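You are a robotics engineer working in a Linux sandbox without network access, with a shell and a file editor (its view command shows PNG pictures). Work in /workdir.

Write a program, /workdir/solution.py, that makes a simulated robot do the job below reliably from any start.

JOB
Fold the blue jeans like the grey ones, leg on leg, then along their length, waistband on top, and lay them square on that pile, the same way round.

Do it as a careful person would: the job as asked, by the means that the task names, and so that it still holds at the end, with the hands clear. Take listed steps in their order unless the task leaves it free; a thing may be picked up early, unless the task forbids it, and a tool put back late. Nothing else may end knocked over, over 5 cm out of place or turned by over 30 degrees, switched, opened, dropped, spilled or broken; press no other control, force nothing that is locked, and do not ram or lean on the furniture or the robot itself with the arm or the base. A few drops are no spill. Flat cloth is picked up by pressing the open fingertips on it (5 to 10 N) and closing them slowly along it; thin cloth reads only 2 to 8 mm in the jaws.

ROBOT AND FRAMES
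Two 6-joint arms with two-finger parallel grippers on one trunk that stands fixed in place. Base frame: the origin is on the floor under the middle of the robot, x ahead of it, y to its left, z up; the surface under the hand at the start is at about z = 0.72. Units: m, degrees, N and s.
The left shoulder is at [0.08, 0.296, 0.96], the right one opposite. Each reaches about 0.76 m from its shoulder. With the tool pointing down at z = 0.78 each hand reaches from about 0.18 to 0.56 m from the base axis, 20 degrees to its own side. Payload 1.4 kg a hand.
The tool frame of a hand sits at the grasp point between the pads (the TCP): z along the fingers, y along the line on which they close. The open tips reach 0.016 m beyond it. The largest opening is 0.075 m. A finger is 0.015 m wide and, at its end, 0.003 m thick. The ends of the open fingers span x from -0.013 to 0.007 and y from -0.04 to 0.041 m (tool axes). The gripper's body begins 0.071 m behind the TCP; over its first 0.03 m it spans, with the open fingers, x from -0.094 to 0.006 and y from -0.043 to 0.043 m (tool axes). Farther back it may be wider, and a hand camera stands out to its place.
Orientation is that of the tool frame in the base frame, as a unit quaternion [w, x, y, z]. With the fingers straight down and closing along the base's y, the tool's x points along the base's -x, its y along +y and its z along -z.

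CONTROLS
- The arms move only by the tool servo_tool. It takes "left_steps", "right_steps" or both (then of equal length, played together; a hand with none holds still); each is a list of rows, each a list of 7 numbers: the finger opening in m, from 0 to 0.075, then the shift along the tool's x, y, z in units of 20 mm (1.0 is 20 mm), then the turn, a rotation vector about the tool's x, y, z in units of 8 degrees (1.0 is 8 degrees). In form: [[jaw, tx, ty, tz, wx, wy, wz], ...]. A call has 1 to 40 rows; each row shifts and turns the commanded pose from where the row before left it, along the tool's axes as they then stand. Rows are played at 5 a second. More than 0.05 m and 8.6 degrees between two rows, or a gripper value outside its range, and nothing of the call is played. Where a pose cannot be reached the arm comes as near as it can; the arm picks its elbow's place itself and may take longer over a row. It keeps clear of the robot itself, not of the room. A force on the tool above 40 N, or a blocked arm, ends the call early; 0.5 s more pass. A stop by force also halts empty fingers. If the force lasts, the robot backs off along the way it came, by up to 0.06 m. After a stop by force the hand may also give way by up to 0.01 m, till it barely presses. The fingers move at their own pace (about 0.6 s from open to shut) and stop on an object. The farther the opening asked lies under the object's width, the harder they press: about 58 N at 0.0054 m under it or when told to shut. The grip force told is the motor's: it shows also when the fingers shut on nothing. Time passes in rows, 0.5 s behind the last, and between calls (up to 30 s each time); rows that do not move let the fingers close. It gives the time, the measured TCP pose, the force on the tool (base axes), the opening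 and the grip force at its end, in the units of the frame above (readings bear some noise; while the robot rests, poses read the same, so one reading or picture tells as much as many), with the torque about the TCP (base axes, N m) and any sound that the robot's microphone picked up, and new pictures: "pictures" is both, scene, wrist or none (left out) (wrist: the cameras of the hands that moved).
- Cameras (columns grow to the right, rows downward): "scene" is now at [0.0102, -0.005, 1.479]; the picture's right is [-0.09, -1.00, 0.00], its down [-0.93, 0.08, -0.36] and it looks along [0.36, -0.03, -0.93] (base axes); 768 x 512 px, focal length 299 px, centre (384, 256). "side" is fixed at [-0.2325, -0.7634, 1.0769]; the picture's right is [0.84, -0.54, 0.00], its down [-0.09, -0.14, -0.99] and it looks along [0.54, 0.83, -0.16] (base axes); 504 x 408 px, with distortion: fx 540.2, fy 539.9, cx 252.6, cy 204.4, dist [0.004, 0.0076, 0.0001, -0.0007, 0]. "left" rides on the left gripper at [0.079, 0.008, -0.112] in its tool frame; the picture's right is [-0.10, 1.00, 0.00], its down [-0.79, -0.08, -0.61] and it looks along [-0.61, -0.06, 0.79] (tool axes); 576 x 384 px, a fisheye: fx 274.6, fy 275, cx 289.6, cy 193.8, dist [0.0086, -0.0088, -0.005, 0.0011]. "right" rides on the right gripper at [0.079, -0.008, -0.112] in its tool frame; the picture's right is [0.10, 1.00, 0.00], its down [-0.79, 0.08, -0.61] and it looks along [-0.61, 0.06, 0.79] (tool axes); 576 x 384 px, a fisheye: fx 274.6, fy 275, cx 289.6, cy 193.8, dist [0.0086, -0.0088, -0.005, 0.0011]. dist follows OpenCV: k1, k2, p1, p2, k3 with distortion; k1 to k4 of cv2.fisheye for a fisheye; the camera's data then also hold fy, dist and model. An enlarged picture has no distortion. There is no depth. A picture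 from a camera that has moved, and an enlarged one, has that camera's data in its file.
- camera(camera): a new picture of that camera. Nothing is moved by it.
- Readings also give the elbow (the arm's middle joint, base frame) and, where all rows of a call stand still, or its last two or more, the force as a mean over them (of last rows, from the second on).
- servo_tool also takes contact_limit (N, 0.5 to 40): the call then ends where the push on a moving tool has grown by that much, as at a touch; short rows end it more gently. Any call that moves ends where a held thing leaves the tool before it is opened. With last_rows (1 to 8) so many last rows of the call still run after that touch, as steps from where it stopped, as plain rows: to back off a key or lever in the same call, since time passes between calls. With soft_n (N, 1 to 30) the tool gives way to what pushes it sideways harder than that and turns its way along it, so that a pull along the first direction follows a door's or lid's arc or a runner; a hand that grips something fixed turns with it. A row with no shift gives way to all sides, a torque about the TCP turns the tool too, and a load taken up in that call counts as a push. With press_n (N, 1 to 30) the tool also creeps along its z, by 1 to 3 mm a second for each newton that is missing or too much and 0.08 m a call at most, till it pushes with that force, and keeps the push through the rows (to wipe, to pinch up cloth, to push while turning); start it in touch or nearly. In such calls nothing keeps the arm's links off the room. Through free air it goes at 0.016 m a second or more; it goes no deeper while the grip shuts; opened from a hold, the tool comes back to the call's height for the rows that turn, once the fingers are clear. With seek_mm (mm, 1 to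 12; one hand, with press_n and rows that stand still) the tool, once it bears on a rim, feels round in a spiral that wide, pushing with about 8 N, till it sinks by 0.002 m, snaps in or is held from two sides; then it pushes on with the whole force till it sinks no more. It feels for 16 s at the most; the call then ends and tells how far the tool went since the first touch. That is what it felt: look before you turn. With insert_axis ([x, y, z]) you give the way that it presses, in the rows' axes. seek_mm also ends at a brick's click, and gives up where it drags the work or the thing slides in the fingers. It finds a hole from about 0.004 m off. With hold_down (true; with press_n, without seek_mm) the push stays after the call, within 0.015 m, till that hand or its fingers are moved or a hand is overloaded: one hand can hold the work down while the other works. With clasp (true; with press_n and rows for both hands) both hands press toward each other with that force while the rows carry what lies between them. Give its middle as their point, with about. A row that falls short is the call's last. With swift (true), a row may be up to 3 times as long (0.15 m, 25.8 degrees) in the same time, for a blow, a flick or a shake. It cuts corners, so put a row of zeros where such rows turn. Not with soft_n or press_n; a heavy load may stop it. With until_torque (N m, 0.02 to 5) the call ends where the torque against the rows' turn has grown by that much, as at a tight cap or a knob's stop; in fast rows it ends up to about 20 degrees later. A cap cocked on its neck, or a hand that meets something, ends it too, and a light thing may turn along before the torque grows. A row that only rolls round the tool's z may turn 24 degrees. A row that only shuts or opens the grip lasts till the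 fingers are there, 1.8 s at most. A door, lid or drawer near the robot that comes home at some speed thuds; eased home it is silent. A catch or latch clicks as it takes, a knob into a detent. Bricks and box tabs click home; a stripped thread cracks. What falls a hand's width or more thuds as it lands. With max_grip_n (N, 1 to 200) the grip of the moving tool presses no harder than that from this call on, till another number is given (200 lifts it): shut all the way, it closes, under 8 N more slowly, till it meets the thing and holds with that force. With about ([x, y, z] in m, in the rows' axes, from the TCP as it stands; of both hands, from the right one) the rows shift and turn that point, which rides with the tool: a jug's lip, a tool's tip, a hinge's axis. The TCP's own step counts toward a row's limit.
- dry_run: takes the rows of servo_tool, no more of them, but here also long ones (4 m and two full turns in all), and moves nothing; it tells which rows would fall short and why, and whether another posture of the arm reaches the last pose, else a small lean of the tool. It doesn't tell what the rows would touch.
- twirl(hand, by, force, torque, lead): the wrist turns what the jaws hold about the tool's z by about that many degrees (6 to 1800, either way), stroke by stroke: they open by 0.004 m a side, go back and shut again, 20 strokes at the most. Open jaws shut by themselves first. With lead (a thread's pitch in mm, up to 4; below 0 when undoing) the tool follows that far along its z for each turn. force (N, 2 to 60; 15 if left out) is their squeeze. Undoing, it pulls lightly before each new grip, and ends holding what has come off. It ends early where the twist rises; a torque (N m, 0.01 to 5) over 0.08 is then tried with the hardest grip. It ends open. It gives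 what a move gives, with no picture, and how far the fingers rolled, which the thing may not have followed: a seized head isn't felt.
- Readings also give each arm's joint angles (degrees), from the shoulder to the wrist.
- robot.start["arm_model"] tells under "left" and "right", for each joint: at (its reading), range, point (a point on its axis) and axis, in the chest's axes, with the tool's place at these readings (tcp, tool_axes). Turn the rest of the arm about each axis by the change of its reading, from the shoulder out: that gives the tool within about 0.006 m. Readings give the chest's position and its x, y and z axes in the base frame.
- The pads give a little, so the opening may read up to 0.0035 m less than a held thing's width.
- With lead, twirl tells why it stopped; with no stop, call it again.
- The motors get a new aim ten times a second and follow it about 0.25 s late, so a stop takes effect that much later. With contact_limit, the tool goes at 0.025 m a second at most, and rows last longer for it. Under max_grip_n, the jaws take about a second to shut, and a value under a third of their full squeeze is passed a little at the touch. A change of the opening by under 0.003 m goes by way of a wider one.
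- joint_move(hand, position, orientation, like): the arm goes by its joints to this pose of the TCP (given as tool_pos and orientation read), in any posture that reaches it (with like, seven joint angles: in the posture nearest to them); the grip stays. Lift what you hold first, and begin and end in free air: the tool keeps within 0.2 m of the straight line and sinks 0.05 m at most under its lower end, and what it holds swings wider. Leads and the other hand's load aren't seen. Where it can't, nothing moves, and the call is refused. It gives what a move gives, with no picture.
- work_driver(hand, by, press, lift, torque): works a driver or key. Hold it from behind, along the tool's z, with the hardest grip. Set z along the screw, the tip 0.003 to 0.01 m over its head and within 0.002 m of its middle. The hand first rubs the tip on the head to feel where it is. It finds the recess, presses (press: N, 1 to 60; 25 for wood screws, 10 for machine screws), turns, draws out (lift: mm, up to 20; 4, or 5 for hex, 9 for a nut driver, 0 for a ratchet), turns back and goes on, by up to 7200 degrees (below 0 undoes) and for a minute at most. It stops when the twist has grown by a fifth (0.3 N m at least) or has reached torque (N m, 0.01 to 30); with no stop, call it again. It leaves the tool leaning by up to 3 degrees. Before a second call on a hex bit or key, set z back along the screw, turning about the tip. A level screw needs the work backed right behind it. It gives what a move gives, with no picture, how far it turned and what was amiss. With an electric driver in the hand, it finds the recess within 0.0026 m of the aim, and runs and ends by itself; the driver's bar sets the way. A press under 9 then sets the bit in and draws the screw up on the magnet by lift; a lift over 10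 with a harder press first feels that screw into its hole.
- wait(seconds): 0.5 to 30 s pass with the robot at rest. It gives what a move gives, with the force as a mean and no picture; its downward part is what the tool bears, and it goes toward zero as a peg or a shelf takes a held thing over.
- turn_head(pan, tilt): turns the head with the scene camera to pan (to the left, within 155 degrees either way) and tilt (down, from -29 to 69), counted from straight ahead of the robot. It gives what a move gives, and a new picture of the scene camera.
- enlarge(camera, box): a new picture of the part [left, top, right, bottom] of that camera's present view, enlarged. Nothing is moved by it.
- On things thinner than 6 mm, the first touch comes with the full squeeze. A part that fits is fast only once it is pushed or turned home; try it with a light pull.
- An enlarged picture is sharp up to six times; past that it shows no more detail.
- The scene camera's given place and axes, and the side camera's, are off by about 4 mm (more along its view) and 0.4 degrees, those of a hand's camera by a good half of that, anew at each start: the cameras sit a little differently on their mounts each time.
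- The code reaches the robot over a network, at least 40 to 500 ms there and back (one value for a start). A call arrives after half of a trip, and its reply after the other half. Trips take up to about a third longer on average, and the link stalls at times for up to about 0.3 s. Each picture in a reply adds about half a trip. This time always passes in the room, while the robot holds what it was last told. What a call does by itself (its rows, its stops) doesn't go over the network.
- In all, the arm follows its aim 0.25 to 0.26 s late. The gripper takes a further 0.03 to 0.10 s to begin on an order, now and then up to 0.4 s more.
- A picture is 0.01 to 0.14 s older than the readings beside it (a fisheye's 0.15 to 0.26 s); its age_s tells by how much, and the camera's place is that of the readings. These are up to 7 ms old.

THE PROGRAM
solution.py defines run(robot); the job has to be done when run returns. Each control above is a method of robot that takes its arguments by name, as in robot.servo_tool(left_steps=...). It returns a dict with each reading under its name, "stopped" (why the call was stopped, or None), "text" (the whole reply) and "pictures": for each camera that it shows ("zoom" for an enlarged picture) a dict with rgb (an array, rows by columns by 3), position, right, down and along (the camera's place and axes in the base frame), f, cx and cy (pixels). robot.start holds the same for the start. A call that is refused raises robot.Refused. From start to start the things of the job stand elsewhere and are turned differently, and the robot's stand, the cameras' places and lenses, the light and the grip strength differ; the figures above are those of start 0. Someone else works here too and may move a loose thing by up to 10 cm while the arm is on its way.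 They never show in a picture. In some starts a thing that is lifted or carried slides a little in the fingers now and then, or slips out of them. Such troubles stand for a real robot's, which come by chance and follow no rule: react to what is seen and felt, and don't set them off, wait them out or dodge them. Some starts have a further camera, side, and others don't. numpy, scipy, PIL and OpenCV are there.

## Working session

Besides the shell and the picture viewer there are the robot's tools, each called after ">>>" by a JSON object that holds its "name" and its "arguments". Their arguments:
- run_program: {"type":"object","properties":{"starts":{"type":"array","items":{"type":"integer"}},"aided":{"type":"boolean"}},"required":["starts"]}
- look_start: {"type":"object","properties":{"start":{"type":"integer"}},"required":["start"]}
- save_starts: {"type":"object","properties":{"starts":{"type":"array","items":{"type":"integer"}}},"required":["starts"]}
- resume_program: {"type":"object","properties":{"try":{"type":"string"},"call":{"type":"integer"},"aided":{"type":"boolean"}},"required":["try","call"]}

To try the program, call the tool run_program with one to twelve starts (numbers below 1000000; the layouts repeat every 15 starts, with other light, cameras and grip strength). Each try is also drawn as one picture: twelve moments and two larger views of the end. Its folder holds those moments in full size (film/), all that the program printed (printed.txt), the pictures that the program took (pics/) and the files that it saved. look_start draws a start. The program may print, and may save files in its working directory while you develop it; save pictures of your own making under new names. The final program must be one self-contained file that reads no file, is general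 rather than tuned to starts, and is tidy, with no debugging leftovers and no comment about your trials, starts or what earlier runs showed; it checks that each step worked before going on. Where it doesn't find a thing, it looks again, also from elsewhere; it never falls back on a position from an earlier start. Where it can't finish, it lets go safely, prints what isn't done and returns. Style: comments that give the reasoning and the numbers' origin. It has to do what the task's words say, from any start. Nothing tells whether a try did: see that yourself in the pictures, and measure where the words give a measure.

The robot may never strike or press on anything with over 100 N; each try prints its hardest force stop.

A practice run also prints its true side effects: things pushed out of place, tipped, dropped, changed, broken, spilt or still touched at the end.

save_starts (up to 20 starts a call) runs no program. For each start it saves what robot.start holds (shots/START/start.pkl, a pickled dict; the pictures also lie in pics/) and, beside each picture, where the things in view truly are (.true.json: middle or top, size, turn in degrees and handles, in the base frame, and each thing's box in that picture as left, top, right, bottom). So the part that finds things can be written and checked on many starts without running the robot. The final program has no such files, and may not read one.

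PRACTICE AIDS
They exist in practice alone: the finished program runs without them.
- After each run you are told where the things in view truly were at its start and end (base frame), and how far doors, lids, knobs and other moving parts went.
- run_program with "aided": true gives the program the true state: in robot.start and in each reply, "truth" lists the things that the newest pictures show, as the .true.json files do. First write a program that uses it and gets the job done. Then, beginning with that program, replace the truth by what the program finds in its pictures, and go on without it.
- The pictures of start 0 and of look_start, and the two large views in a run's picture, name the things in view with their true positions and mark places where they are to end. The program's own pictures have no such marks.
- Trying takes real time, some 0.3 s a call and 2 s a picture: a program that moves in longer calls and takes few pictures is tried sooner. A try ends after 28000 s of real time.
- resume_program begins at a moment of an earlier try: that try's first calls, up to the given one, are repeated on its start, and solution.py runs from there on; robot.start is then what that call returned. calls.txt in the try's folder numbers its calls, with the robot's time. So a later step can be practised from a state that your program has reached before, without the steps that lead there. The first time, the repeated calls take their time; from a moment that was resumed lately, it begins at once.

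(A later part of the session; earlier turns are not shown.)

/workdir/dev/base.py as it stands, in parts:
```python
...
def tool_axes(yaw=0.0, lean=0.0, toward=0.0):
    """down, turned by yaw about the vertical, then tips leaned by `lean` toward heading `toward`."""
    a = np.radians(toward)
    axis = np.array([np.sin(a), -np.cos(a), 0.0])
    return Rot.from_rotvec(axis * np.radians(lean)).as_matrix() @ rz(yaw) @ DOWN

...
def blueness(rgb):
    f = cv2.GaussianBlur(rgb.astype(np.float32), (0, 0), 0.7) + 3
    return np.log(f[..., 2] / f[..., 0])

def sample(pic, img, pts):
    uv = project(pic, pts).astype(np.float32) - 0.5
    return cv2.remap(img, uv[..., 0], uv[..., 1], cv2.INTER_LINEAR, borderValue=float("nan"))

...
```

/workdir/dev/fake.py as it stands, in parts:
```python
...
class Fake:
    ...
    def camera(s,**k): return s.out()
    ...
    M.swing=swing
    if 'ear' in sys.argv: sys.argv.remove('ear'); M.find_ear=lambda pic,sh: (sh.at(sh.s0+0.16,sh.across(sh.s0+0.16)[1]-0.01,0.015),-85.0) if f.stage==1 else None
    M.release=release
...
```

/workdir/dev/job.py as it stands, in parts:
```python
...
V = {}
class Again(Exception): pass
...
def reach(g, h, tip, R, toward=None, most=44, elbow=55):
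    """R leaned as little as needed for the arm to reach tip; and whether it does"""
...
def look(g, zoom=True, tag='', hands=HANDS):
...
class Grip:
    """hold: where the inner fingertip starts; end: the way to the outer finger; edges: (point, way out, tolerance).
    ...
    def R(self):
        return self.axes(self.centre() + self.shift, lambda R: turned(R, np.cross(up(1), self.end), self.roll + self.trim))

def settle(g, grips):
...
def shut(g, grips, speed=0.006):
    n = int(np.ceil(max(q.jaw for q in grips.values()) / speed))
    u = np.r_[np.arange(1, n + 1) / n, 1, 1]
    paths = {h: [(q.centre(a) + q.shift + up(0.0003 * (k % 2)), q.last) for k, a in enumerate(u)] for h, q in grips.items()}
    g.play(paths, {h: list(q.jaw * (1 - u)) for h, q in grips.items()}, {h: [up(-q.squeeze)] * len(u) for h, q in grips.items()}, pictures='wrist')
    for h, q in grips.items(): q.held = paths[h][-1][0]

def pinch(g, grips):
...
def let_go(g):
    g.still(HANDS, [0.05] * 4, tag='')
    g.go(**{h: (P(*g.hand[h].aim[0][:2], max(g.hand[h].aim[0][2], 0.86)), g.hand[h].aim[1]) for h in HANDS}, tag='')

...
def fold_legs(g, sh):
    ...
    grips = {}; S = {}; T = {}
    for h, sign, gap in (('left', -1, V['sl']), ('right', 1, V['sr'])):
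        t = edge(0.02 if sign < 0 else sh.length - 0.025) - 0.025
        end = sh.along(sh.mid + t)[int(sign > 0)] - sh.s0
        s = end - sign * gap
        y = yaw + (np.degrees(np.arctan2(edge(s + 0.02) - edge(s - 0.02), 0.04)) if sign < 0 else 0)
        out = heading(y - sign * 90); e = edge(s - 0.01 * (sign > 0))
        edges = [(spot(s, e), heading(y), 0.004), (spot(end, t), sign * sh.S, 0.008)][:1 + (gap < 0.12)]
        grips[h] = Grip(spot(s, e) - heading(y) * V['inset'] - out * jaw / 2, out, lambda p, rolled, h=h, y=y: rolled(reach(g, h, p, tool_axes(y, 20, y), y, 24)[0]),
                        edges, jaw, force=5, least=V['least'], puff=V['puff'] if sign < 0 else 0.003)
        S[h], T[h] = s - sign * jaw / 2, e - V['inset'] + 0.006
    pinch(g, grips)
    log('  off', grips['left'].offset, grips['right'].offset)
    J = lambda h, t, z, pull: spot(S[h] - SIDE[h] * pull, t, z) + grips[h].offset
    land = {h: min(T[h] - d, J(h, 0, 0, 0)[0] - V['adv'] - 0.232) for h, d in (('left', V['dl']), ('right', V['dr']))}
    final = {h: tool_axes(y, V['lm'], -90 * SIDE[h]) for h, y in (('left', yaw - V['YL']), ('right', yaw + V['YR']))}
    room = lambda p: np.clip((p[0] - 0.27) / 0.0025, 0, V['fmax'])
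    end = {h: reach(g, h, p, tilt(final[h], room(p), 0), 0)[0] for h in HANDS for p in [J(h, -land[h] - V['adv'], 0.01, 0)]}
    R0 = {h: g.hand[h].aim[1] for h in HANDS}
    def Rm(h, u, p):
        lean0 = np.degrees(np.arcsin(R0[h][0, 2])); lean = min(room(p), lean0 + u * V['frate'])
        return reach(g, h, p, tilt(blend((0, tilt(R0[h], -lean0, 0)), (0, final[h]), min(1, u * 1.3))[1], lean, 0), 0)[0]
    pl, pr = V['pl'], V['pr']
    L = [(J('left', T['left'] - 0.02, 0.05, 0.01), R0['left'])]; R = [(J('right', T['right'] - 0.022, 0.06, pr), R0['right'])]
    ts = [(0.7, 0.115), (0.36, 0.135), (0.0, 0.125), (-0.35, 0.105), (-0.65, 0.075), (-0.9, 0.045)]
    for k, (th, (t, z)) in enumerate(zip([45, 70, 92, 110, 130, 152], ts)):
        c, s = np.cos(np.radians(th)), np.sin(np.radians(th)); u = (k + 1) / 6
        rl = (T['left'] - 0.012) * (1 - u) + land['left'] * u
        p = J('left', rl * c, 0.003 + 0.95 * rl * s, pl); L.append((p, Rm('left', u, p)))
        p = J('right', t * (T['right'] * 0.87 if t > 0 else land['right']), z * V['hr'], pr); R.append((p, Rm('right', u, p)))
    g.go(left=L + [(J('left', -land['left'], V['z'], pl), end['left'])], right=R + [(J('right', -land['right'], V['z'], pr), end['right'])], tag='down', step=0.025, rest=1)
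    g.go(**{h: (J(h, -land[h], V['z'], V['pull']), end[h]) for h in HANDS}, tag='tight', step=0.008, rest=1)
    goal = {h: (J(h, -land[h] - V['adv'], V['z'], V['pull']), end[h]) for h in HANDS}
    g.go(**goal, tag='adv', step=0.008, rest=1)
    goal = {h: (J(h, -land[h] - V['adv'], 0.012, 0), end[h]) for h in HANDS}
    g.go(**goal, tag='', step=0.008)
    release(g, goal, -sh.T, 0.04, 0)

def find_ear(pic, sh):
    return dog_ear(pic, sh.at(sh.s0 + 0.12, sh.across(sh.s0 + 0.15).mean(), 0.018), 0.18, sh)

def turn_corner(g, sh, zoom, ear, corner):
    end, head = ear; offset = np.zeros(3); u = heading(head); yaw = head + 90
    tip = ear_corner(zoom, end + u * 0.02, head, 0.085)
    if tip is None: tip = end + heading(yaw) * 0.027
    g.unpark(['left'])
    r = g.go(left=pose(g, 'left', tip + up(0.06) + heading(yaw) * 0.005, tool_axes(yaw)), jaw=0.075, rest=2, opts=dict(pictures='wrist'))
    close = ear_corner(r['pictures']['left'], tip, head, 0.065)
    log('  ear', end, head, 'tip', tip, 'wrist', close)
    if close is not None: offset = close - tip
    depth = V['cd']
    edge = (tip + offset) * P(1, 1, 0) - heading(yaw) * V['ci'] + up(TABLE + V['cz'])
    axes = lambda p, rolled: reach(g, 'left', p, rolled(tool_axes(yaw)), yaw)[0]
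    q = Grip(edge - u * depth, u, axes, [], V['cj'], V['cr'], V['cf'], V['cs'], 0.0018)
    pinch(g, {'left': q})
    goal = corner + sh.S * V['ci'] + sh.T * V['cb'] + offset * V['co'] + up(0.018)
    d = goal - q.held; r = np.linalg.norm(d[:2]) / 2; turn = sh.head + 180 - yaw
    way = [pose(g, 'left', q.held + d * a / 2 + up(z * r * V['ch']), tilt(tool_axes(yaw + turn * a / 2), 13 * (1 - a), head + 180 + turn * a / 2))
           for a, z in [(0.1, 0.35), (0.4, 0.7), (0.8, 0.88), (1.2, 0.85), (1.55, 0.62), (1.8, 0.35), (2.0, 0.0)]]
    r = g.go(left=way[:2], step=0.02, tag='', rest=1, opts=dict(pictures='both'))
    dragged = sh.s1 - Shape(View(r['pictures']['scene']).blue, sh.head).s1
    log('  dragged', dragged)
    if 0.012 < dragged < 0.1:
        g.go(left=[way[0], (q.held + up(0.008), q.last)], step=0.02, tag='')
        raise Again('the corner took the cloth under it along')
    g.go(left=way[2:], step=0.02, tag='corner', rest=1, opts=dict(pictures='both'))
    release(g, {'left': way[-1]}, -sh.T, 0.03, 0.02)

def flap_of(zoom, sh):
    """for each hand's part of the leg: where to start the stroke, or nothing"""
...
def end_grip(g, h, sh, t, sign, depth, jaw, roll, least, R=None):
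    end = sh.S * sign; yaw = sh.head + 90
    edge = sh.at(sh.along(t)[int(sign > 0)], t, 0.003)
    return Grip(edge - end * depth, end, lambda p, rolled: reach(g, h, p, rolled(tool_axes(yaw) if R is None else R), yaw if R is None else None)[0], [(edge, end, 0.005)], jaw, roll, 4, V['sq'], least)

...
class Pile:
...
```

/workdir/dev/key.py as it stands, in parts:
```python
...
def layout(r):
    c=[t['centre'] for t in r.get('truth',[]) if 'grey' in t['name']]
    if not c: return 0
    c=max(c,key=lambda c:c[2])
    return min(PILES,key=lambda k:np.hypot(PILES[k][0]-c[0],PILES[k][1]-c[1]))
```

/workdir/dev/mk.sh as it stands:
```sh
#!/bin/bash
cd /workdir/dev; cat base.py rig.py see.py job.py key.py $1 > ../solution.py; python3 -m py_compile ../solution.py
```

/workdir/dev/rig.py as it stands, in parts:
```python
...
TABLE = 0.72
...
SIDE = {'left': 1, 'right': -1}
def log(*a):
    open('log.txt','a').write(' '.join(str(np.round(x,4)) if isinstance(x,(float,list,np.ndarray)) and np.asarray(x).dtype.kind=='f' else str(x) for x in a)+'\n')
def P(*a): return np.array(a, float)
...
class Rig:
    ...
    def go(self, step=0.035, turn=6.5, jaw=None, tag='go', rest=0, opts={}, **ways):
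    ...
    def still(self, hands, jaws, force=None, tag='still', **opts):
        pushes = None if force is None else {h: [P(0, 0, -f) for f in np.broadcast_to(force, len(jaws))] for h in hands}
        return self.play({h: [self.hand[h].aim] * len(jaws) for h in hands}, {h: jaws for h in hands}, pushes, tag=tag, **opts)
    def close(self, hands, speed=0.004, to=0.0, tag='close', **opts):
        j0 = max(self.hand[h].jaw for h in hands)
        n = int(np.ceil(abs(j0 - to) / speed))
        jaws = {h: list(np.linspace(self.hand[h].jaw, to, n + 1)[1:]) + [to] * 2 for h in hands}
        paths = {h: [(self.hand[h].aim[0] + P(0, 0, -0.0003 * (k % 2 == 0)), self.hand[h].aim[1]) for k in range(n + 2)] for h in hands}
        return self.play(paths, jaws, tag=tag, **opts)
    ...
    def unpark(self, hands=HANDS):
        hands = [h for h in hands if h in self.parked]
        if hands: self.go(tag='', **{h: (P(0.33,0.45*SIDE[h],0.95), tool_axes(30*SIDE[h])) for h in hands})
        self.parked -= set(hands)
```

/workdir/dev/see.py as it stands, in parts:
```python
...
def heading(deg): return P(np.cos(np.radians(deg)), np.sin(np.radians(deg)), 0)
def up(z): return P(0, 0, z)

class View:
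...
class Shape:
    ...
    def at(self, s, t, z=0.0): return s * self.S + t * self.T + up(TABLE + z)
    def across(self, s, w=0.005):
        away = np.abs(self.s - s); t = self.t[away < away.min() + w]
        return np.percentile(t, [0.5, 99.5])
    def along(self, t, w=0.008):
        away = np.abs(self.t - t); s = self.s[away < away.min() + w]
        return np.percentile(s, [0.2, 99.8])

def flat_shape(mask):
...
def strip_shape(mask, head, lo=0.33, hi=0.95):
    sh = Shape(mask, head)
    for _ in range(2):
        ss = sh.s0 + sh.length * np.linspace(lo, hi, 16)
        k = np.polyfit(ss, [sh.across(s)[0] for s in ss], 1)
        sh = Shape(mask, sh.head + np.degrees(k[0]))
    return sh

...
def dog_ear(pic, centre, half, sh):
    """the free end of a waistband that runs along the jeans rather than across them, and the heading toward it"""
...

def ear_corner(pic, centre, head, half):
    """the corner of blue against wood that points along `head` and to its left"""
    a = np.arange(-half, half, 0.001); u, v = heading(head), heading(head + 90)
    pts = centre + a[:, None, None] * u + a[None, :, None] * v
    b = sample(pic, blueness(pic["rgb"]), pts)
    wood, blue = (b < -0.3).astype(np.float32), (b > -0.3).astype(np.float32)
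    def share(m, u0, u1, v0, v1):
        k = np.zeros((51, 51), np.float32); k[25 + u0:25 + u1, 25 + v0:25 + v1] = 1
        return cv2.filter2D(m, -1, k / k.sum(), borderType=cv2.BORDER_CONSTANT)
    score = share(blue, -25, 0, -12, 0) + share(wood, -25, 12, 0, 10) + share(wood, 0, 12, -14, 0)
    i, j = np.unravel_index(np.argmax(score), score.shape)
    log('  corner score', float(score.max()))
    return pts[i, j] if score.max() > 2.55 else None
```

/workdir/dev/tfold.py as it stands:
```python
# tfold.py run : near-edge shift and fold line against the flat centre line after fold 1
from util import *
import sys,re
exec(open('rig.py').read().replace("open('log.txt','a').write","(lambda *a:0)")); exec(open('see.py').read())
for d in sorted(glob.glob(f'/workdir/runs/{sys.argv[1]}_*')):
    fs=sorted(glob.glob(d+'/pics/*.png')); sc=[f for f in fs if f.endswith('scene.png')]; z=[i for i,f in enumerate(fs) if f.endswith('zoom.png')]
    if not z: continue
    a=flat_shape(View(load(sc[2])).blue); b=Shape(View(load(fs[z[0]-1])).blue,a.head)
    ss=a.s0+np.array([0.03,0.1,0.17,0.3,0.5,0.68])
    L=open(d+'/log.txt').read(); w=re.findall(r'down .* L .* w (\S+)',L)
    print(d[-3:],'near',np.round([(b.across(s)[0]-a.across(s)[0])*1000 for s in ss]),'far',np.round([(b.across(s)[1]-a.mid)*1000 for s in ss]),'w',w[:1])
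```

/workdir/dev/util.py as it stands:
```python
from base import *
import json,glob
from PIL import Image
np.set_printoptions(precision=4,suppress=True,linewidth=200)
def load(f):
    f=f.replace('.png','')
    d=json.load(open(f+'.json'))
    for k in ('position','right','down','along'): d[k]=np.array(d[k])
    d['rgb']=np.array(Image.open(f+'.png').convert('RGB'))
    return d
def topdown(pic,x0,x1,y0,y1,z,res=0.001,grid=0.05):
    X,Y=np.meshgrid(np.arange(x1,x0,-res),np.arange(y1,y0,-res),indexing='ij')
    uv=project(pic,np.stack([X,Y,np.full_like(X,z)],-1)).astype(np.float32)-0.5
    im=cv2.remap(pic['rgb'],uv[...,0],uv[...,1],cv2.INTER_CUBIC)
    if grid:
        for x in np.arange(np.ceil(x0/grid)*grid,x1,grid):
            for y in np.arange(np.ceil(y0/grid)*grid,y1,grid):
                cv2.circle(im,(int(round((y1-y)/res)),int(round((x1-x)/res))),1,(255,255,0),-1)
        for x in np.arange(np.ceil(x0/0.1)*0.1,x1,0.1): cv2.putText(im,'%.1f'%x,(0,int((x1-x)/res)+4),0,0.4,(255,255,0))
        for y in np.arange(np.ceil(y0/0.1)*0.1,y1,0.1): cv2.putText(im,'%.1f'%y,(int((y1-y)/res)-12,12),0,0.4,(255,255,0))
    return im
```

```bash
cd /workdir/dev; cp job.py job_032.py; cp see.py see_032.py; python3 - <<'E'
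s=open('see.py').read()
i=s.index('def ear_corner')
s=s[:i]+'''def ear_corner(pic, centre, heads, half):
    """the corner of blue against wood that points along one of `heads` and to its left, and that heading"""
    def share(m, u0, u1, v0, v1):
        k = np.zeros((61, 61), np.float32); k[30 + u0:30 + u1, 30 + v0:30 + v1] = 1
        return cv2.filter2D(m, -1, k / k.sum(), borderType=cv2.BORDER_CONSTANT)
    a = np.arange(-half, half, 0.001); image = blueness(pic["rgb"]); found = []
    for head in heads:
        pts = centre + a[:, None, None] * heading(head) + a[None, :, None] * heading(head + 90)
        b = sample(pic, image, pts)
        wood, blue = (b < -0.3).astype(np.float32), (b > -0.3).astype(np.float32)
        score = share(blue, -30, 0, -8, 0) + share(wood, -30, 0, 0, 6) + share(wood, 0, 10, -14, 6)
        found.append((score.max(), pts[np.unravel_index(np.argmax(score), score.shape)], head))
    score, tip, head = max(found, key=lambda f: f[0])
    log('  corner score', float(score))
    return (tip, head) if score > 2.79 else None
'''
open('see.py','w').write(s)
s=open('job.py').read()
s=s.replace('''    return dog_ear(pic, sh.at(sh.s0 + 0.12, sh.across(sh.s0 + 0.15).mean(), 0.018), 0.18, sh)
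''','''    ear = ear_corner(pic, sh.at(sh.s0 + 0.14, sh.across(sh.s0 + 0.14)[1], 0.018), sh.head + np.arange(-15, 50, 5), 0.1)
    if ear: return ear
    band = dog_ear(pic, sh.at(sh.s0 + 0.12, sh.across(sh.s0 + 0.15).mean(), 0.018), 0.18, sh)
    return band and (band[0] + heading(band[1] + 90) * 0.027, band[1])
''')
s=s.replace('''    end, head = ear; offset = np.zeros(3); u = heading(head); yaw = head + 90
    tip = ear_corner(zoom, end + u * 0.02, head, 0.085)
    if tip is None: tip = end + heading(yaw) * 0.027
''','''    tip, head = ear; offset = np.zeros(3); u = heading(head); yaw = head + 90
''')
s=s.replace('''    close = ear_corner(r['pictures']['left'], tip, head, 0.065)
    log('  ear', end, head, 'tip', tip, 'wrist', close)
    if close is not None: offset = close - tip
''','''    close = ear_corner(r['pictures']['left'], tip, head + P(-10, -5, 0, 5, 10), 0.07)
    log('  ear', head, 'tip', tip, 'wrist', close)
    if close: offset = close[0] - tip
''')
s=s.replace("L = [(J('left', T['left'] - 0.02, 0.05, 0.01), R0['left'])]","L = [(J('left', T['left'] - V['e0'], 0.045, 0.01), R0['left'])]")
s=s.replace("rl = (T['left'] - 0.012) * (1 - u) + land['left'] * u","rl = (T['left'] - V['e1']) * (1 - u) + land['left'] * u")
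s=s.replace("0.003 + 0.95 * rl * s","0.003 + V['hz'] * rl * s")
open('job.py','w').write(s)
E
cat > exp28.py <<E
def run(robot):
    import warnings; warnings.simplefilter('ignore')
    g=Rig(robot)
    k=layout(robot.turn_head(pan=-5,tilt=60) and robot.camera(camera='scene'))
$(cat vdef.txt)
    v=look(g,False,'flat'); k=layout(robot.camera(camera='scene')); k=int(k in (1,10,7,9,11,8)); log('variant',k)
    V.update([dict(e0=0.035,e1=0.03,hz=0.92,adv=0.022),dict(e0=0.045,e1=0.044,hz=0.88,adv=0.028)][k])
    sh=flat_shape(v.blue); pile=Pile(v); log('pile',pile.centre,pile.head,pile.length,pile.ends)
    try:
        log('legs'); fold_legs(g,sh)
        for i in range(3):
            v=look(g,tag='legs'); sh=strip_shape(v.blue,sh.head)
            log('strip',round(sh.length,3),round(sh.area,4),round(sh.head,1),[np.ptp(sh.across(sh.s0+s)) for s in (0.03,0.1,0.2,0.3,0.45,0.68)])
            ear=find_ear(v.zoom,sh)
            if not ear: break
            if i==2: raise Again('ear')
            t=sh.across(sh.s0+0.03)[0]
            try: turn_corner(g,sh,v.zoom,ear,sh.at(sh.along(t+0.02)[0],t))
            except Again as e: log('AGAIN',e); g.still(['left'],[0.02,0.05,0.05],tag=''); g.go(left=(g.hand['left'].aim[0]+up(0.08),g.hand['left'].aim[1]),tag='')
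        flap_of(v.zoom,sh)
        t=sh.across(sh.s0+0.025).mean()
        for dt,depth,roll,sq in ((0,0.05,6,4),(0,0.05,26,1.5),(0.028,0.05,26,1.5)):
            q=end_grip(g,'left',sh,t+dt,-1,depth,0.07,roll,0.004); q.squeeze=sq
            g.unpark(['left']); settle(g,{'left':q}); shut(g,{'left':q})
            g.hand['left'].jaw=0
            r=g.go(left=(q.held+up(0.02),q.last),step=0.008,rest=1,tag='',opts=dict(pictures='wrist'))
            log('SCOOP',dt,roll,r['left_gripper_width'],r['left_grip_force'])
            g.still(['left'],[0.02,0.04],tag='')
            if 0.004<r['left_gripper_width']<0.0085: break
    except Again as e: log('GAVE UP',e)
    let_go(g)
E
sed -i "/k=layout(robot.turn_head/c\    robot.turn_head(pan=-5,tilt=60)" exp28.py
sed -i "s/(sh.at(sh.s0+0.16,sh.across(sh.s0+0.16)\[1\]-0.01,0.015),-85.0)/(sh.at(sh.s0+0.16,sh.across(sh.s0+0.16)[1]+0.015,0.015),-85.0)/" fake.py
./mk.sh exp28.py; python3 fake.py ear 0 4 8 | tail; grep -c . log.txt; grep -E "GAVE|SCOOP|variant" log.txt | tail -5
```

```text
start 0 time 92 calls 47
start 4 time 93 calls 47
start 8 time 94 calls 47
531
SCOOP 0.028 26 0.011 50
variant 0
SCOOP 0 6 0.011 50
SCOOP 0 26 0.011 50
SCOOP 0.028 26 0.011 50
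```

>>> {"name": "run_program", "arguments": {"starts": [195,196,197,198,200,201,202,203,204,205,206,209], "aided": true}}

```text
start 195: the program ran to its end; ended at 59 s after 29 calls; force stops 0; side effects: none; picture: runs/034_start195/film.png
truly, at the start (base frame, m): blue jeans middle [0.417, 0.023, 0.724]
truly, at the end (base frame, m): blue jeans middle [0.304, 0.024, 0.729]; folded grey jeans middle [0.358, -0.507, 0.76], turned -88.0 degrees; folded grey jeans middle [0.366, -0.505, 0.733], turned -91.0 degrees; gold baseball topper middle [0.191, -0.952, 0.763], turned 45.0 degrees

start 196: the program ran to its end; ended at 115 s after 54 calls; force stops 0; side effects: none; picture: runs/034_start196/film.png
truly, at the start (base frame, m): blue jeans middle [0.417, 0.023, 0.724]
truly, at the end (base frame, m): blue jeans middle [0.311, 0.072, 0.728]; folded grey jeans middle [0.349, -0.503, 0.76], turned -76.0 degrees; folded grey jeans middle [0.357, -0.5, 0.733], turned -79.0 degrees; gold baseball topper middle [0.191, -0.952, 0.763], turned 45.0 degrees

start 197: the program ran to its end; ended at 115 s after 55 calls; force stops 0; side effects: none; picture: runs/034_start197/film.png
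truly, at the start (base frame, m): blue jeans middle [0.452, -0.154, 0.724]
truly, at the end (base frame, m): blue jeans middle [0.332, -0.151, 0.728]; folded grey jeans middle [0.398, -0.686, 0.76], turned -96.0 degrees; folded grey jeans middle [0.406, -0.686, 0.733], turned -98.0 degrees

start 198: the program ran to its end; ended at 119 s after 55 calls; force stops 0; side effects: none; picture: runs/034_start198/film.png
truly, at the start (base frame, m): blue jeans middle [0.487, 0.023, 0.724]
truly, at the end (base frame, m): blue jeans middle [0.374, 0.028, 0.727]; folded grey jeans middle [0.408, -0.523, 0.76], turned -92.0 degrees; folded grey jeans middle [0.416, -0.522, 0.733], turned -95.0 degrees

start 200: the program ran to its end; ended at 120 s after 56 calls; force stops 0; side effects: none; picture: runs/034_start200/film.png
truly, at the start (base frame, m): blue jeans middle [0.417, -0.048, 0.724]; folded grey jeans middle [0.375, -0.574, 0.76], turned -112.0 degrees; folded grey jeans middle [0.383, -0.576, 0.733], turned -115.0 degrees
truly, at the end (base frame, m): blue jeans middle [0.291, -0.038, 0.727]; folded grey jeans middle [0.375, -0.574, 0.76], turned -112.0 degrees; folded grey jeans middle [0.383, -0.576, 0.733], turned -115.0 degrees

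start 201: the program ran to its end; ended at 105 s after 43 calls; force stops 0; side effects: none; picture: runs/034_start201/film.png
truly, at the start (base frame, m): blue jeans middle [0.452, -0.012, 0.724]
truly, at the end (base frame, m): blue jeans middle [0.331, -0.006, 0.728]; folded grey jeans middle [0.413, -0.549, 0.76], turned -87.0 degrees; folded grey jeans middle [0.421, -0.548, 0.733], turned -89.0 degrees

start 202: the program ran to its end; ended at 150 s after 71 calls; force stops 0; side effects: none; picture: runs/034_start202/film.png
truly, at the start (base frame, m): blue jeans middle [0.417, -0.048, 0.724]
truly, at the end (base frame, m): blue jeans middle [0.325, 0.075, 0.732]; folded grey jeans middle [0.364, -0.58, 0.76], turned -100.0 degrees; folded grey jeans middle [0.372, -0.581, 0.733], turned -103.0 degrees

start 203: the program ran to its end; ended at 100 s after 50 calls; force stops 0; side effects: none; picture: runs/034_start203/film.png
truly, at the start (base frame, m): blue jeans middle [0.523, 0.059, 0.724]; folded grey jeans middle [0.506, -0.446, 0.76], turned -105.0 degrees
truly, at the end (base frame, m): blue jeans middle [0.41, 0.057, 0.728]; gold baseball topper middle [0.297, -0.917, 0.763], turned 45.0 degrees

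start 204: the program ran to its end; ended at 109 s after 53 calls; force stops 0; side effects: none; picture: runs/034_start204/film.png
truly, at the start (base frame, m): blue jeans middle [0.452, -0.012, 0.724]
truly, at the end (base frame, m): blue jeans middle [0.334, -0.008, 0.729]; folded grey jeans middle [0.381, -0.554, 0.76], turned -91.0 degrees; folded grey jeans middle [0.389, -0.553, 0.733], turned -94.0 degrees

start 205: the program ran to its end; ended at 125 s after 57 calls; force stops 0; side effects: none; picture: runs/034_start205/film.png
truly, at the start (base frame, m): blue jeans middle [0.417, 0.023, 0.724]
truly, at the end (base frame, m): blue jeans middle [0.299, 0.033, 0.728]; folded grey jeans middle [0.405, -0.505, 0.76], turned -108.0 degrees; folded grey jeans middle [0.413, -0.507, 0.733], turned -110.0 degrees; gold baseball topper middle [0.191, -0.952, 0.763], turned 45.0 degrees

start 206: the program ran to its end; ended at 150 s after 64 calls; force stops 0; side effects: none; picture: runs/034_start206/film.png
truly, at the start (base frame, m): blue jeans middle [0.487, 0.023, 0.724]
truly, at the end (base frame, m): blue jeans middle [0.361, 0.032, 0.727]; folded grey jeans middle [0.466, -0.465, 0.76], turned -111.0 degrees

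start 209: the program ran to its end; ended at 122 s after 53 calls; force stops 0; side effects: none; picture: runs/034_start209/film.png
truly, at the start (base frame, m): blue jeans middle [0.452, -0.083, 0.724]
truly, at the end (base frame, m): blue jeans middle [0.325, -0.074, 0.727]; folded grey jeans middle [0.394, -0.619, 0.76], turned -93.0 degrees; folded grey jeans middle [0.402, -0.618, 0.733], turned -95.0 degrees
```

```bash
cd /workdir/dev; python3 tfold.py 034; for d in ../runs/034_*; do echo == $d $(grep variant $d/log.txt); grep -E "AGAIN|GAVE|SCOOP|  w |flap|TEXT" $d/log.txt | cut -c1-110; done; python3 stages.py 034 0.0016 all 0 1
```

```text
195 near [ 16.  10.   6.  -2. -16.  -6.] far [   7.    5.   -5.  -35.  -72. -100.] w ['0.0019']
196 near [ 23.  16.   8.  -4. -26. -10.] far [ 18.  10. -10. -34. -74. -97.] w ['0.0029']
197 near [ 32.  24.  15.   2. -14. -24.] far [ 24.  22.  -8. -27. -73. -95.] w ['0.0039']
198 near [22. 14. 11.  4. -2. -6.] far [ 37.  19.  -3. -28. -61. -76.] w ['0.0038']
200 near [ 28.  20.  12.  -3. -23. -14.] far [ 22.  12. -11. -29. -66. -89.] w ['0.0042']
201 near [ 20.  14.   7.   1.  -8. -12.] far [ 23.  12.  10. -33. -69. -91.] w ['0.0038']
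202 near [ 48.  30.  19.   4. -24.  -8.] far [ 13.  12.  13. -26. -77. -98.] w ['0.004']
203 near [47. 34. 28. 14. -8. -8.] far [ 34.  24.  31. -15. -60. -89.] w ['0.0039']
204 near [ 50.  35.  23. -14.  -9. -18.] far [ 13.   5.   5. -26. -69. -83.] w ['0.0051']
205 near [13.  8.  4. -1. -8. -4.] far [ 30.  25.  -7. -35. -64. -82.] w ['0.0038']
206 near [ 36.  24.  17. -16. -22.  -6.] far [ 28.  15.  -8. -26. -66. -87.] w ['0.0033']
209 near [ 30.  20.  11.  -0.  -8. -10.] far [ 24.  22.  30. -33. -68. -86.] w ['0.0045']
== ../runs/034_start195 variant 0
  w ['left', 'right'] [0.0075 0.0033] [9.7 8.9] [0.0063 0.0033] [14.6 57.7]
  flap left 0.18726254 0.033
  flap right 0.18047047 0.037
SCOOP 0 6 0.0079 34.9
== ../runs/034_start196 variant 1
  w ['left', 'right'] [0.0002 0.0059] [6.6 9.4] [0.0002 0.0058] [39.4  6.7]
  w ['left'] [0.0065] [7.4] [0.0031] [50.9]
  w ['left'] [0.0061] [2.5] [0.0057] [6.7]
AGAIN the corner took the cloth under it along
  w ['left'] [0.0057] [0.9] [0.0054] [6.]
AGAIN the corner took the cloth under it along
GAVE UP ear
== ../runs/034_start197 variant 0
  w ['left', 'right'] [0.     0.0069] [8.  8.9] [0.     0.0033] [44.9 58. ]
  w ['left'] [0.0039] [7.7] [0.0039] [22.6]
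  w ['left'] [0.0021] [2.] [0.0021] [58.2]
  flap left 0.23375392 0.024
  flap right 0.015920639 0.039
SCOOP 0 6 0.0089 54.1
SCOOP 0 26 0.0079 33.9
== ../runs/034_start198 variant 0
  w ['left', 'right'] [0.0039 0.0044] [9.  9.8] [0.0039 0.0043] [20.3 20. ]
  w ['left'] [0.0076] [0.] [0.0079] [40.4]
  flap left 0.06928229 0.036
  flap right 0.014030457 0.027
SCOOP 0 6 0.0105 56.9
SCOOP 0 26 0.0095 59.7
SCOOP 0.028 26 0.006 30.4
== ../runs/034_start200 variant 0
  w ['left', 'right'] [0.0024 0.0061] [9.2 7.7] [0.0021 0.0037] [50.3 51.1]
  w ['left'] [0.0042] [8.7] [0.0042] [51.6]
  w ['left'] [0.0089] [-0.7] [0.0088] [22.]
  flap left 0.012004614 0.063
  flap right 0.011588573 0.0525
SCOOP 0 6 0.0127 50.0
SCOOP 0 26 0.0129 47.7
SCOOP 0.028 26 0.0039 51.8
== ../runs/034_start201 variant 0
  w ['left', 'right'] [0.0065 0.0034] [ 8.9 10.5] [0.0057 0.0034] [ 5.8 56.3]
  w ['left'] [0.0083] [-0.6] [0.0083] [20.7]
  flap left 0.17024589 0.025
  flap right 0.08297801 0.029
SCOOP 0 6 0.0072 19.6
== ../runs/034_start202 variant 1
  w ['left', 'right'] [0.0002 0.0071] [7.5 9.3] [0.0002 0.0036] [35.2 52.1]
  w ['left'] [0.0056] [8.5] [0.0026] [52.2]
  w ['left'] [0.0077] [8.9] [0.0068] [12.1]
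  w ['left'] [0.0075] [3.] [0.0066] [7.7]
AGAIN the corner took the cloth under it along
  w ['left'] [0.006] [2.8] [0.0038] [52.]
  flap left 0.0926466 0.058
  flap right 0.12870264 0.051
SCOOP 0 6 0.0032 52.2
SCOOP 0 26 0.0053 6.1
== ../runs/034_start203 variant 0
  w ['left', 'right'] [0.0003 0.0041] [9.7 5.9] [0.0003 0.004 ] [41.9 16.5]
  w ['left'] [0.0043] [10.] [0.0042] [12.9]
  w ['left'] [0.0032] [3.2] [0.0032] [17.4]
  flap left 0.22873783 0.025
  flap right 0.008794069 0.064
SCOOP 0 6 0.0048 13.6
== ../runs/034_start204 variant 1
  w ['left', 'right'] [0.0001 0.0036] [ 8.4 10.6] [0.0001 0.0035] [40.8 53.4]
  w ['left'] [0.0019] [8.7] [0.0022] [52.8]
  w ['left'] [0.0054] [9.7] [0.005] [8.1]
  w ['left'] [0.0081] [2.5] [0.0083] [25.8]
  flap left 0.1620462 0.029
  flap right 0.17106128 0.035
SCOOP 0 6 0.0083 51.9
== ../runs/034_start205 variant 1
  w ['left', 'right'] [0.0043 0.0016] [8.8 9. ] [0.0043 0.0003] [57.2 43.3]
  w ['right'] [0.0035] [9.3] [0.0035] [56.9]
  w ['left'] [0.0079] [0.2] [0.0077] [33.5]
  flap left 0.054766178 0.0865
  flap right 0.011500835 0.041
SCOOP 0 6 0.011 51.9
SCOOP 0 26 0.0077 33.8
== ../runs/034_start206 variant 1
  w ['left', 'right'] [0.002  0.0037] [6.4 7.7] [0.002  0.0037] [56.  21.9]
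  w ['left'] [0.0039] [8.7] [0.0033] [56.3]
  w ['left'] [0.0035] [0.6] [0.0035] [15.7]
  flap left 0.015691519 0.091
  flap right 0.019382 0.022
SCOOP 0 6 0.0112 56.2
SCOOP 0 26 0.0112 56.5
SCOOP 0.028 26 0.0068 33.4
== ../runs/034_start209 variant 0
  w ['left', 'right'] [0.0023 0.0047] [5.6 7.9] [0.0023 0.0047] [26.3 13.3]
  w ['left'] [0.0046] [7.3] [0.0047] [13.7]
  w ['left'] [0.0037] [1.4] [0.0036] [11.7]
  flap left 0.094079494 0.0575
  flap right 0.12366986 0.027
SCOOP 0 6 0.0087 50.1
SCOOP 0 26 0.0076 37.7
```

View /workdir/pics/m.png

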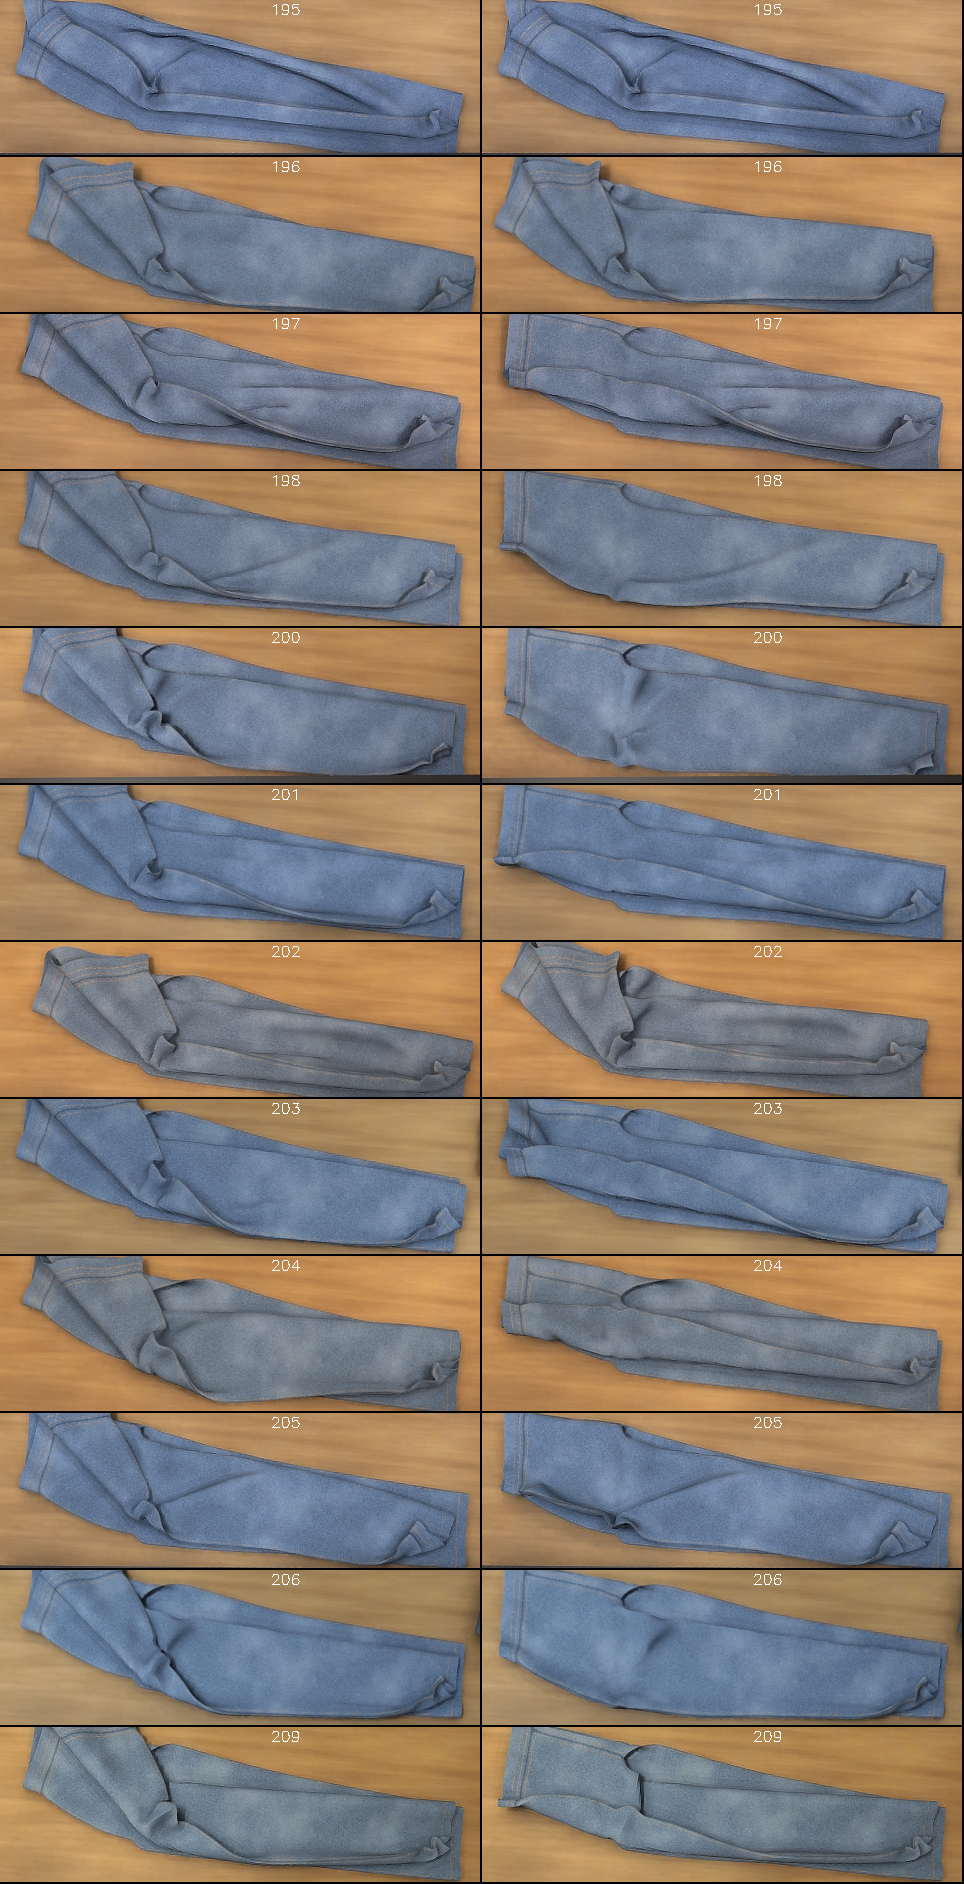

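```bash
cd /workdir/dev; python3 - <<'E'
s=open('job.py').read()
old=s[s.index("        grips[h] = Grip(spot(s, e) - heading(y) * V['inset']"):s.index("    final = {h: tool_axes(y, V['lm']")]
new='''        grips[h] = Grip(spot(s, e) - heading(y) * (V['inset'] + V['deeper'] * (sign < 0)) - out * jaw / 2, out, lambda p, rolled, h=h, y=y: rolled(reach(g, h, p, tool_axes(y, 20, y), y, 24)[0]),
                        edges, jaw, force=V['fl'] if sign < 0 else 5, least=V['least'], puff=V['puff'] if sign < 0 else 0.003)
        S[h], T[h] = s - sign * jaw / 2, e - V['inset'] + 0.006
    pinch(g, grips)
    now = Shape(View(g.robot.camera(camera='scene')['pictures']['scene']).blue, sh.head)
    moved = lambda *ss: np.clip(np.median([now.across(sh.s0 + s)[0] - sh.across(sh.s0 + s)[0] for s in ss]), -0.03, 0.05)
    drift = {'left': moved(0.07, 0.1, 0.13), 'right': moved(0.5, 0.56, 0.62)}
    log('  off', grips['left'].offset, grips['right'].offset, 'drift', drift['left'], drift['right'])
    J = lambda h, t, z, pull: spot(S[h] - SIDE[h] * pull, t, z) + grips[h].offset
    land = {h: min(T[h] - d - drift[h], J(h, 0, 0, 0)[0] - V['adv'] - 0.232) for h, d in (('left', V['dl']), ('right', V['dr']))}
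'''
s=s.replace(old,new)
s=s.replace('''    g.go(left=L + [(J('left', -land['left'], V['z'], pl), end['left'])], right=R + [(J('right', -land['right'], V['z'], pr), end['right'])], tag='down', step=0.025, rest=1)
''','''    g.go(left=L[:2], right=R[:2], tag='rise', step=0.025, rest=1, opts=dict(pictures='scene'))
    g.go(left=L[2:] + [(J('left', -land['left'], V['z'], pl), end['left'])], right=R[2:] + [(J('right', -land['right'], V['z'], pr), end['right'])], tag='down', step=0.025, rest=1, opts=dict(pictures='scene'))
''')
s=s.replace('''    edge = (tip + offset) * P(1, 1, 0) - heading(yaw) * V['ci'] + up(TABLE + V['cz'])
''','''    overhang = tip @ sh.T - max(sh.across(tip @ sh.S + d)[1] for d in (0.02, 0.035))
    inside = np.clip(overhang - 0.018, 0.007, V['ci']); log('  overhang', overhang)
    edge = (tip + offset) * P(1, 1, 0) - heading(yaw) * inside + up(TABLE + V['cz'])
''')
s=s.replace("goal = corner + sh.S * V['ci'] + sh.T * V['cb']","goal = corner + sh.S * inside + sh.T * V['cb']")
open('job.py','w').write(s)
s=open('exp28.py').read()
s=s.replace("V.update([dict(e0=0.035,e1=0.03,hz=0.92,adv=0.022),dict(e0=0.045,e1=0.044,hz=0.88,adv=0.028)][k])",
 "V.update(e0=0.03,e1=0.022,hz=0.93,adv=0.018,dl=0.047,dr=0.044); V.update([dict(deeper=0.005,fl=5),dict(deeper=0.003,fl=6.5)][k])")
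s=s.replace("((0,0.05,6,4),(0,0.05,26,1.5),(0.028,0.05,26,1.5))","((0.005,0.05,22,2),(0.03,0.05,24,2),(-0.022,0.05,24,2))")
open('exp29.py','w').write(s)
E
./mk.sh exp29.py; python3 fake.py ear 0 4 8 | tail; grep -E "GAVE|drift|overhang" log.txt | tail -5
```

```text
start 0 time 93 calls 49
start 4 time 94 calls 49
start 8 time 94 calls 49
  overhang 0.0177
  off [-0.0256 -0.0015 -0.    ] [-0.0259 -0.0049 -0.    ] drift 0.0 0.0
  overhang 0.0178
  off [-0.0208  0.0004 -0.    ] [-0.0279 -0.0014 -0.    ] drift 0.0 0.0
  overhang 0.0183
```

>>> {"name": "run_program", "arguments": {"starts": [210,211,212,213,215,216,217,218,219,220,221,224], "aided": true}}

```text
start 210: the program ran to its end; ended at 88 s after 43 calls; force stops 0; side effects: none; picture: runs/035_start210/film.png
truly, at the start (base frame, m): blue jeans middle [0.417, 0.023, 0.724]
truly, at the end (base frame, m): blue jeans middle [0.297, 0.026, 0.727]; folded grey jeans middle [0.358, -0.507, 0.76], turned -88.0 degrees; folded grey jeans middle [0.366, -0.505, 0.733], turned -91.0 degrees; gold baseball topper middle [0.191, -0.952, 0.763], turned 45.0 degrees

start 211: the program ran to its end; ended at 109 s after 48 calls; force stops 0; side effects: none; picture: runs/035_start211/film.png
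truly, at the start (base frame, m): blue jeans middle [0.417, 0.023, 0.724]
truly, at the end (base frame, m): blue jeans middle [0.304, 0.024, 0.727]; folded grey jeans middle [0.349, -0.503, 0.76], turned -76.0 degrees; folded grey jeans middle [0.357, -0.5, 0.733], turned -79.0 degrees; gold baseball topper middle [0.191, -0.952, 0.763], turned 45.0 degrees

start 212: the program ran to its end; ended at 164 s after 85 calls; force stops 0; side effects: none; picture: runs/035_start212/film.png
truly, at the start (base frame, m): blue jeans middle [0.452, -0.154, 0.724]
truly, at the end (base frame, m): blue jeans middle [0.339, -0.149, 0.729]; folded grey jeans middle [0.398, -0.686, 0.76], turned -96.0 degrees; folded grey jeans middle [0.406, -0.686, 0.733], turned -98.0 degrees

start 213: the program ran to its end; ended at 85 s after 41 calls; force stops 0; side effects: none; picture: runs/035_start213/film.png
truly, at the start (base frame, m): blue jeans middle [0.487, 0.023, 0.724]
truly, at the end (base frame, m): blue jeans middle [0.376, 0.026, 0.727]; folded grey jeans middle [0.408, -0.523, 0.76], turned -92.0 degrees; folded grey jeans middle [0.416, -0.522, 0.733], turned -95.0 degrees

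start 215: the program ran to its end; ended at 79 s after 41 calls; force stops 0; side effects: none; picture: runs/035_start215/film.png
truly, at the start (base frame, m): blue jeans middle [0.417, -0.048, 0.724]
truly, at the end (base frame, m): blue jeans middle [0.298, -0.038, 0.727]; folded grey jeans middle [0.375, -0.574, 0.76], turned -112.0 degrees; folded grey jeans middle [0.383, -0.576, 0.733], turned -115.0 degrees

start 216: the program ran to its end; ended at 99 s after 50 calls; force stops 0; side effects: none; picture: runs/035_start216/film.png
truly, at the start (base frame, m): blue jeans middle [0.452, -0.012, 0.724]; folded grey jeans middle [0.413, -0.549, 0.76], turned -87.0 degrees
truly, at the end (base frame, m): blue jeans middle [0.341, -0.008, 0.729]; folded grey jeans middle [0.413, -0.549, 0.76], turned -87.0 degrees; folded grey jeans middle [0.421, -0.548, 0.733], turned -89.0 degrees

start 217: the program ran to its end; ended at 114 s after 50 calls; force stops 0; side effects: none; picture: runs/035_start217/film.png
truly, at the start (base frame, m): blue jeans middle [0.417, -0.048, 0.724]; folded grey jeans middle [0.364, -0.58, 0.76], turned -100.0 degrees; folded grey jeans middle [0.372, -0.581, 0.733], turned -103.0 degrees
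truly, at the end (base frame, m): blue jeans middle [0.31, -0.044, 0.728]; folded grey jeans middle [0.364, -0.58, 0.76], turned -100.0 degrees; folded grey jeans middle [0.372, -0.581, 0.733], turned -103.0 degrees

start 218: the program ran to its end; ended at 135 s after 72 calls; force stops 0; side effects: none; picture: runs/035_start218/film.png
truly, at the start (base frame, m): blue jeans middle [0.523, 0.059, 0.724]
truly, at the end (base frame, m): blue jeans middle [0.427, 0.051, 0.729]; gold baseball topper middle [0.297, -0.917, 0.763], turned 45.0 degrees

start 219: the program ran to its end; ended at 117 s after 60 calls; force stops 0; side effects: none; picture: runs/035_start219/film.png
truly, at the start (base frame, m): blue jeans middle [0.452, -0.012, 0.724]
truly, at the end (base frame, m): blue jeans middle [0.351, -0.011, 0.729]; folded grey jeans middle [0.381, -0.554, 0.76], turned -91.0 degrees; folded grey jeans middle [0.389, -0.553, 0.733], turned -94.0 degrees

start 220: the program ran to its end; ended at 95 s after 46 calls; force stops 0; side effects: none; picture: runs/035_start220/film.png
truly, at the start (base frame, m): blue jeans middle [0.417, 0.023, 0.724]
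truly, at the end (base frame, m): blue jeans middle [0.303, 0.029, 0.727]; folded grey jeans middle [0.405, -0.505, 0.76], turned -108.0 degrees; folded grey jeans middle [0.413, -0.507, 0.733], turned -110.0 degrees; gold baseball topper middle [0.191, -0.952, 0.763], turned 45.0 degrees

start 221: the program ran to its end; ended at 96 s after 50 calls; force stops 0; side effects: none; picture: runs/035_start221/film.png
truly, at the start (base frame, m): blue jeans middle [0.487, 0.023, 0.724]
truly, at the end (base frame, m): blue jeans middle [0.372, 0.033, 0.728]; folded grey jeans middle [0.466, -0.465, 0.76], turned -111.0 degrees

start 224: the program ran to its end; ended at 93 s after 45 calls; force stops 0; side effects: none; picture: runs/035_start224/film.png
truly, at the start (base frame, m): blue jeans middle [0.452, -0.083, 0.724]
truly, at the end (base frame, m): blue jeans middle [0.334, -0.079, 0.728]; folded grey jeans middle [0.394, -0.619, 0.76], turned -93.0 degrees; folded grey jeans middle [0.402, -0.618, 0.733], turned -95.0 degrees
```

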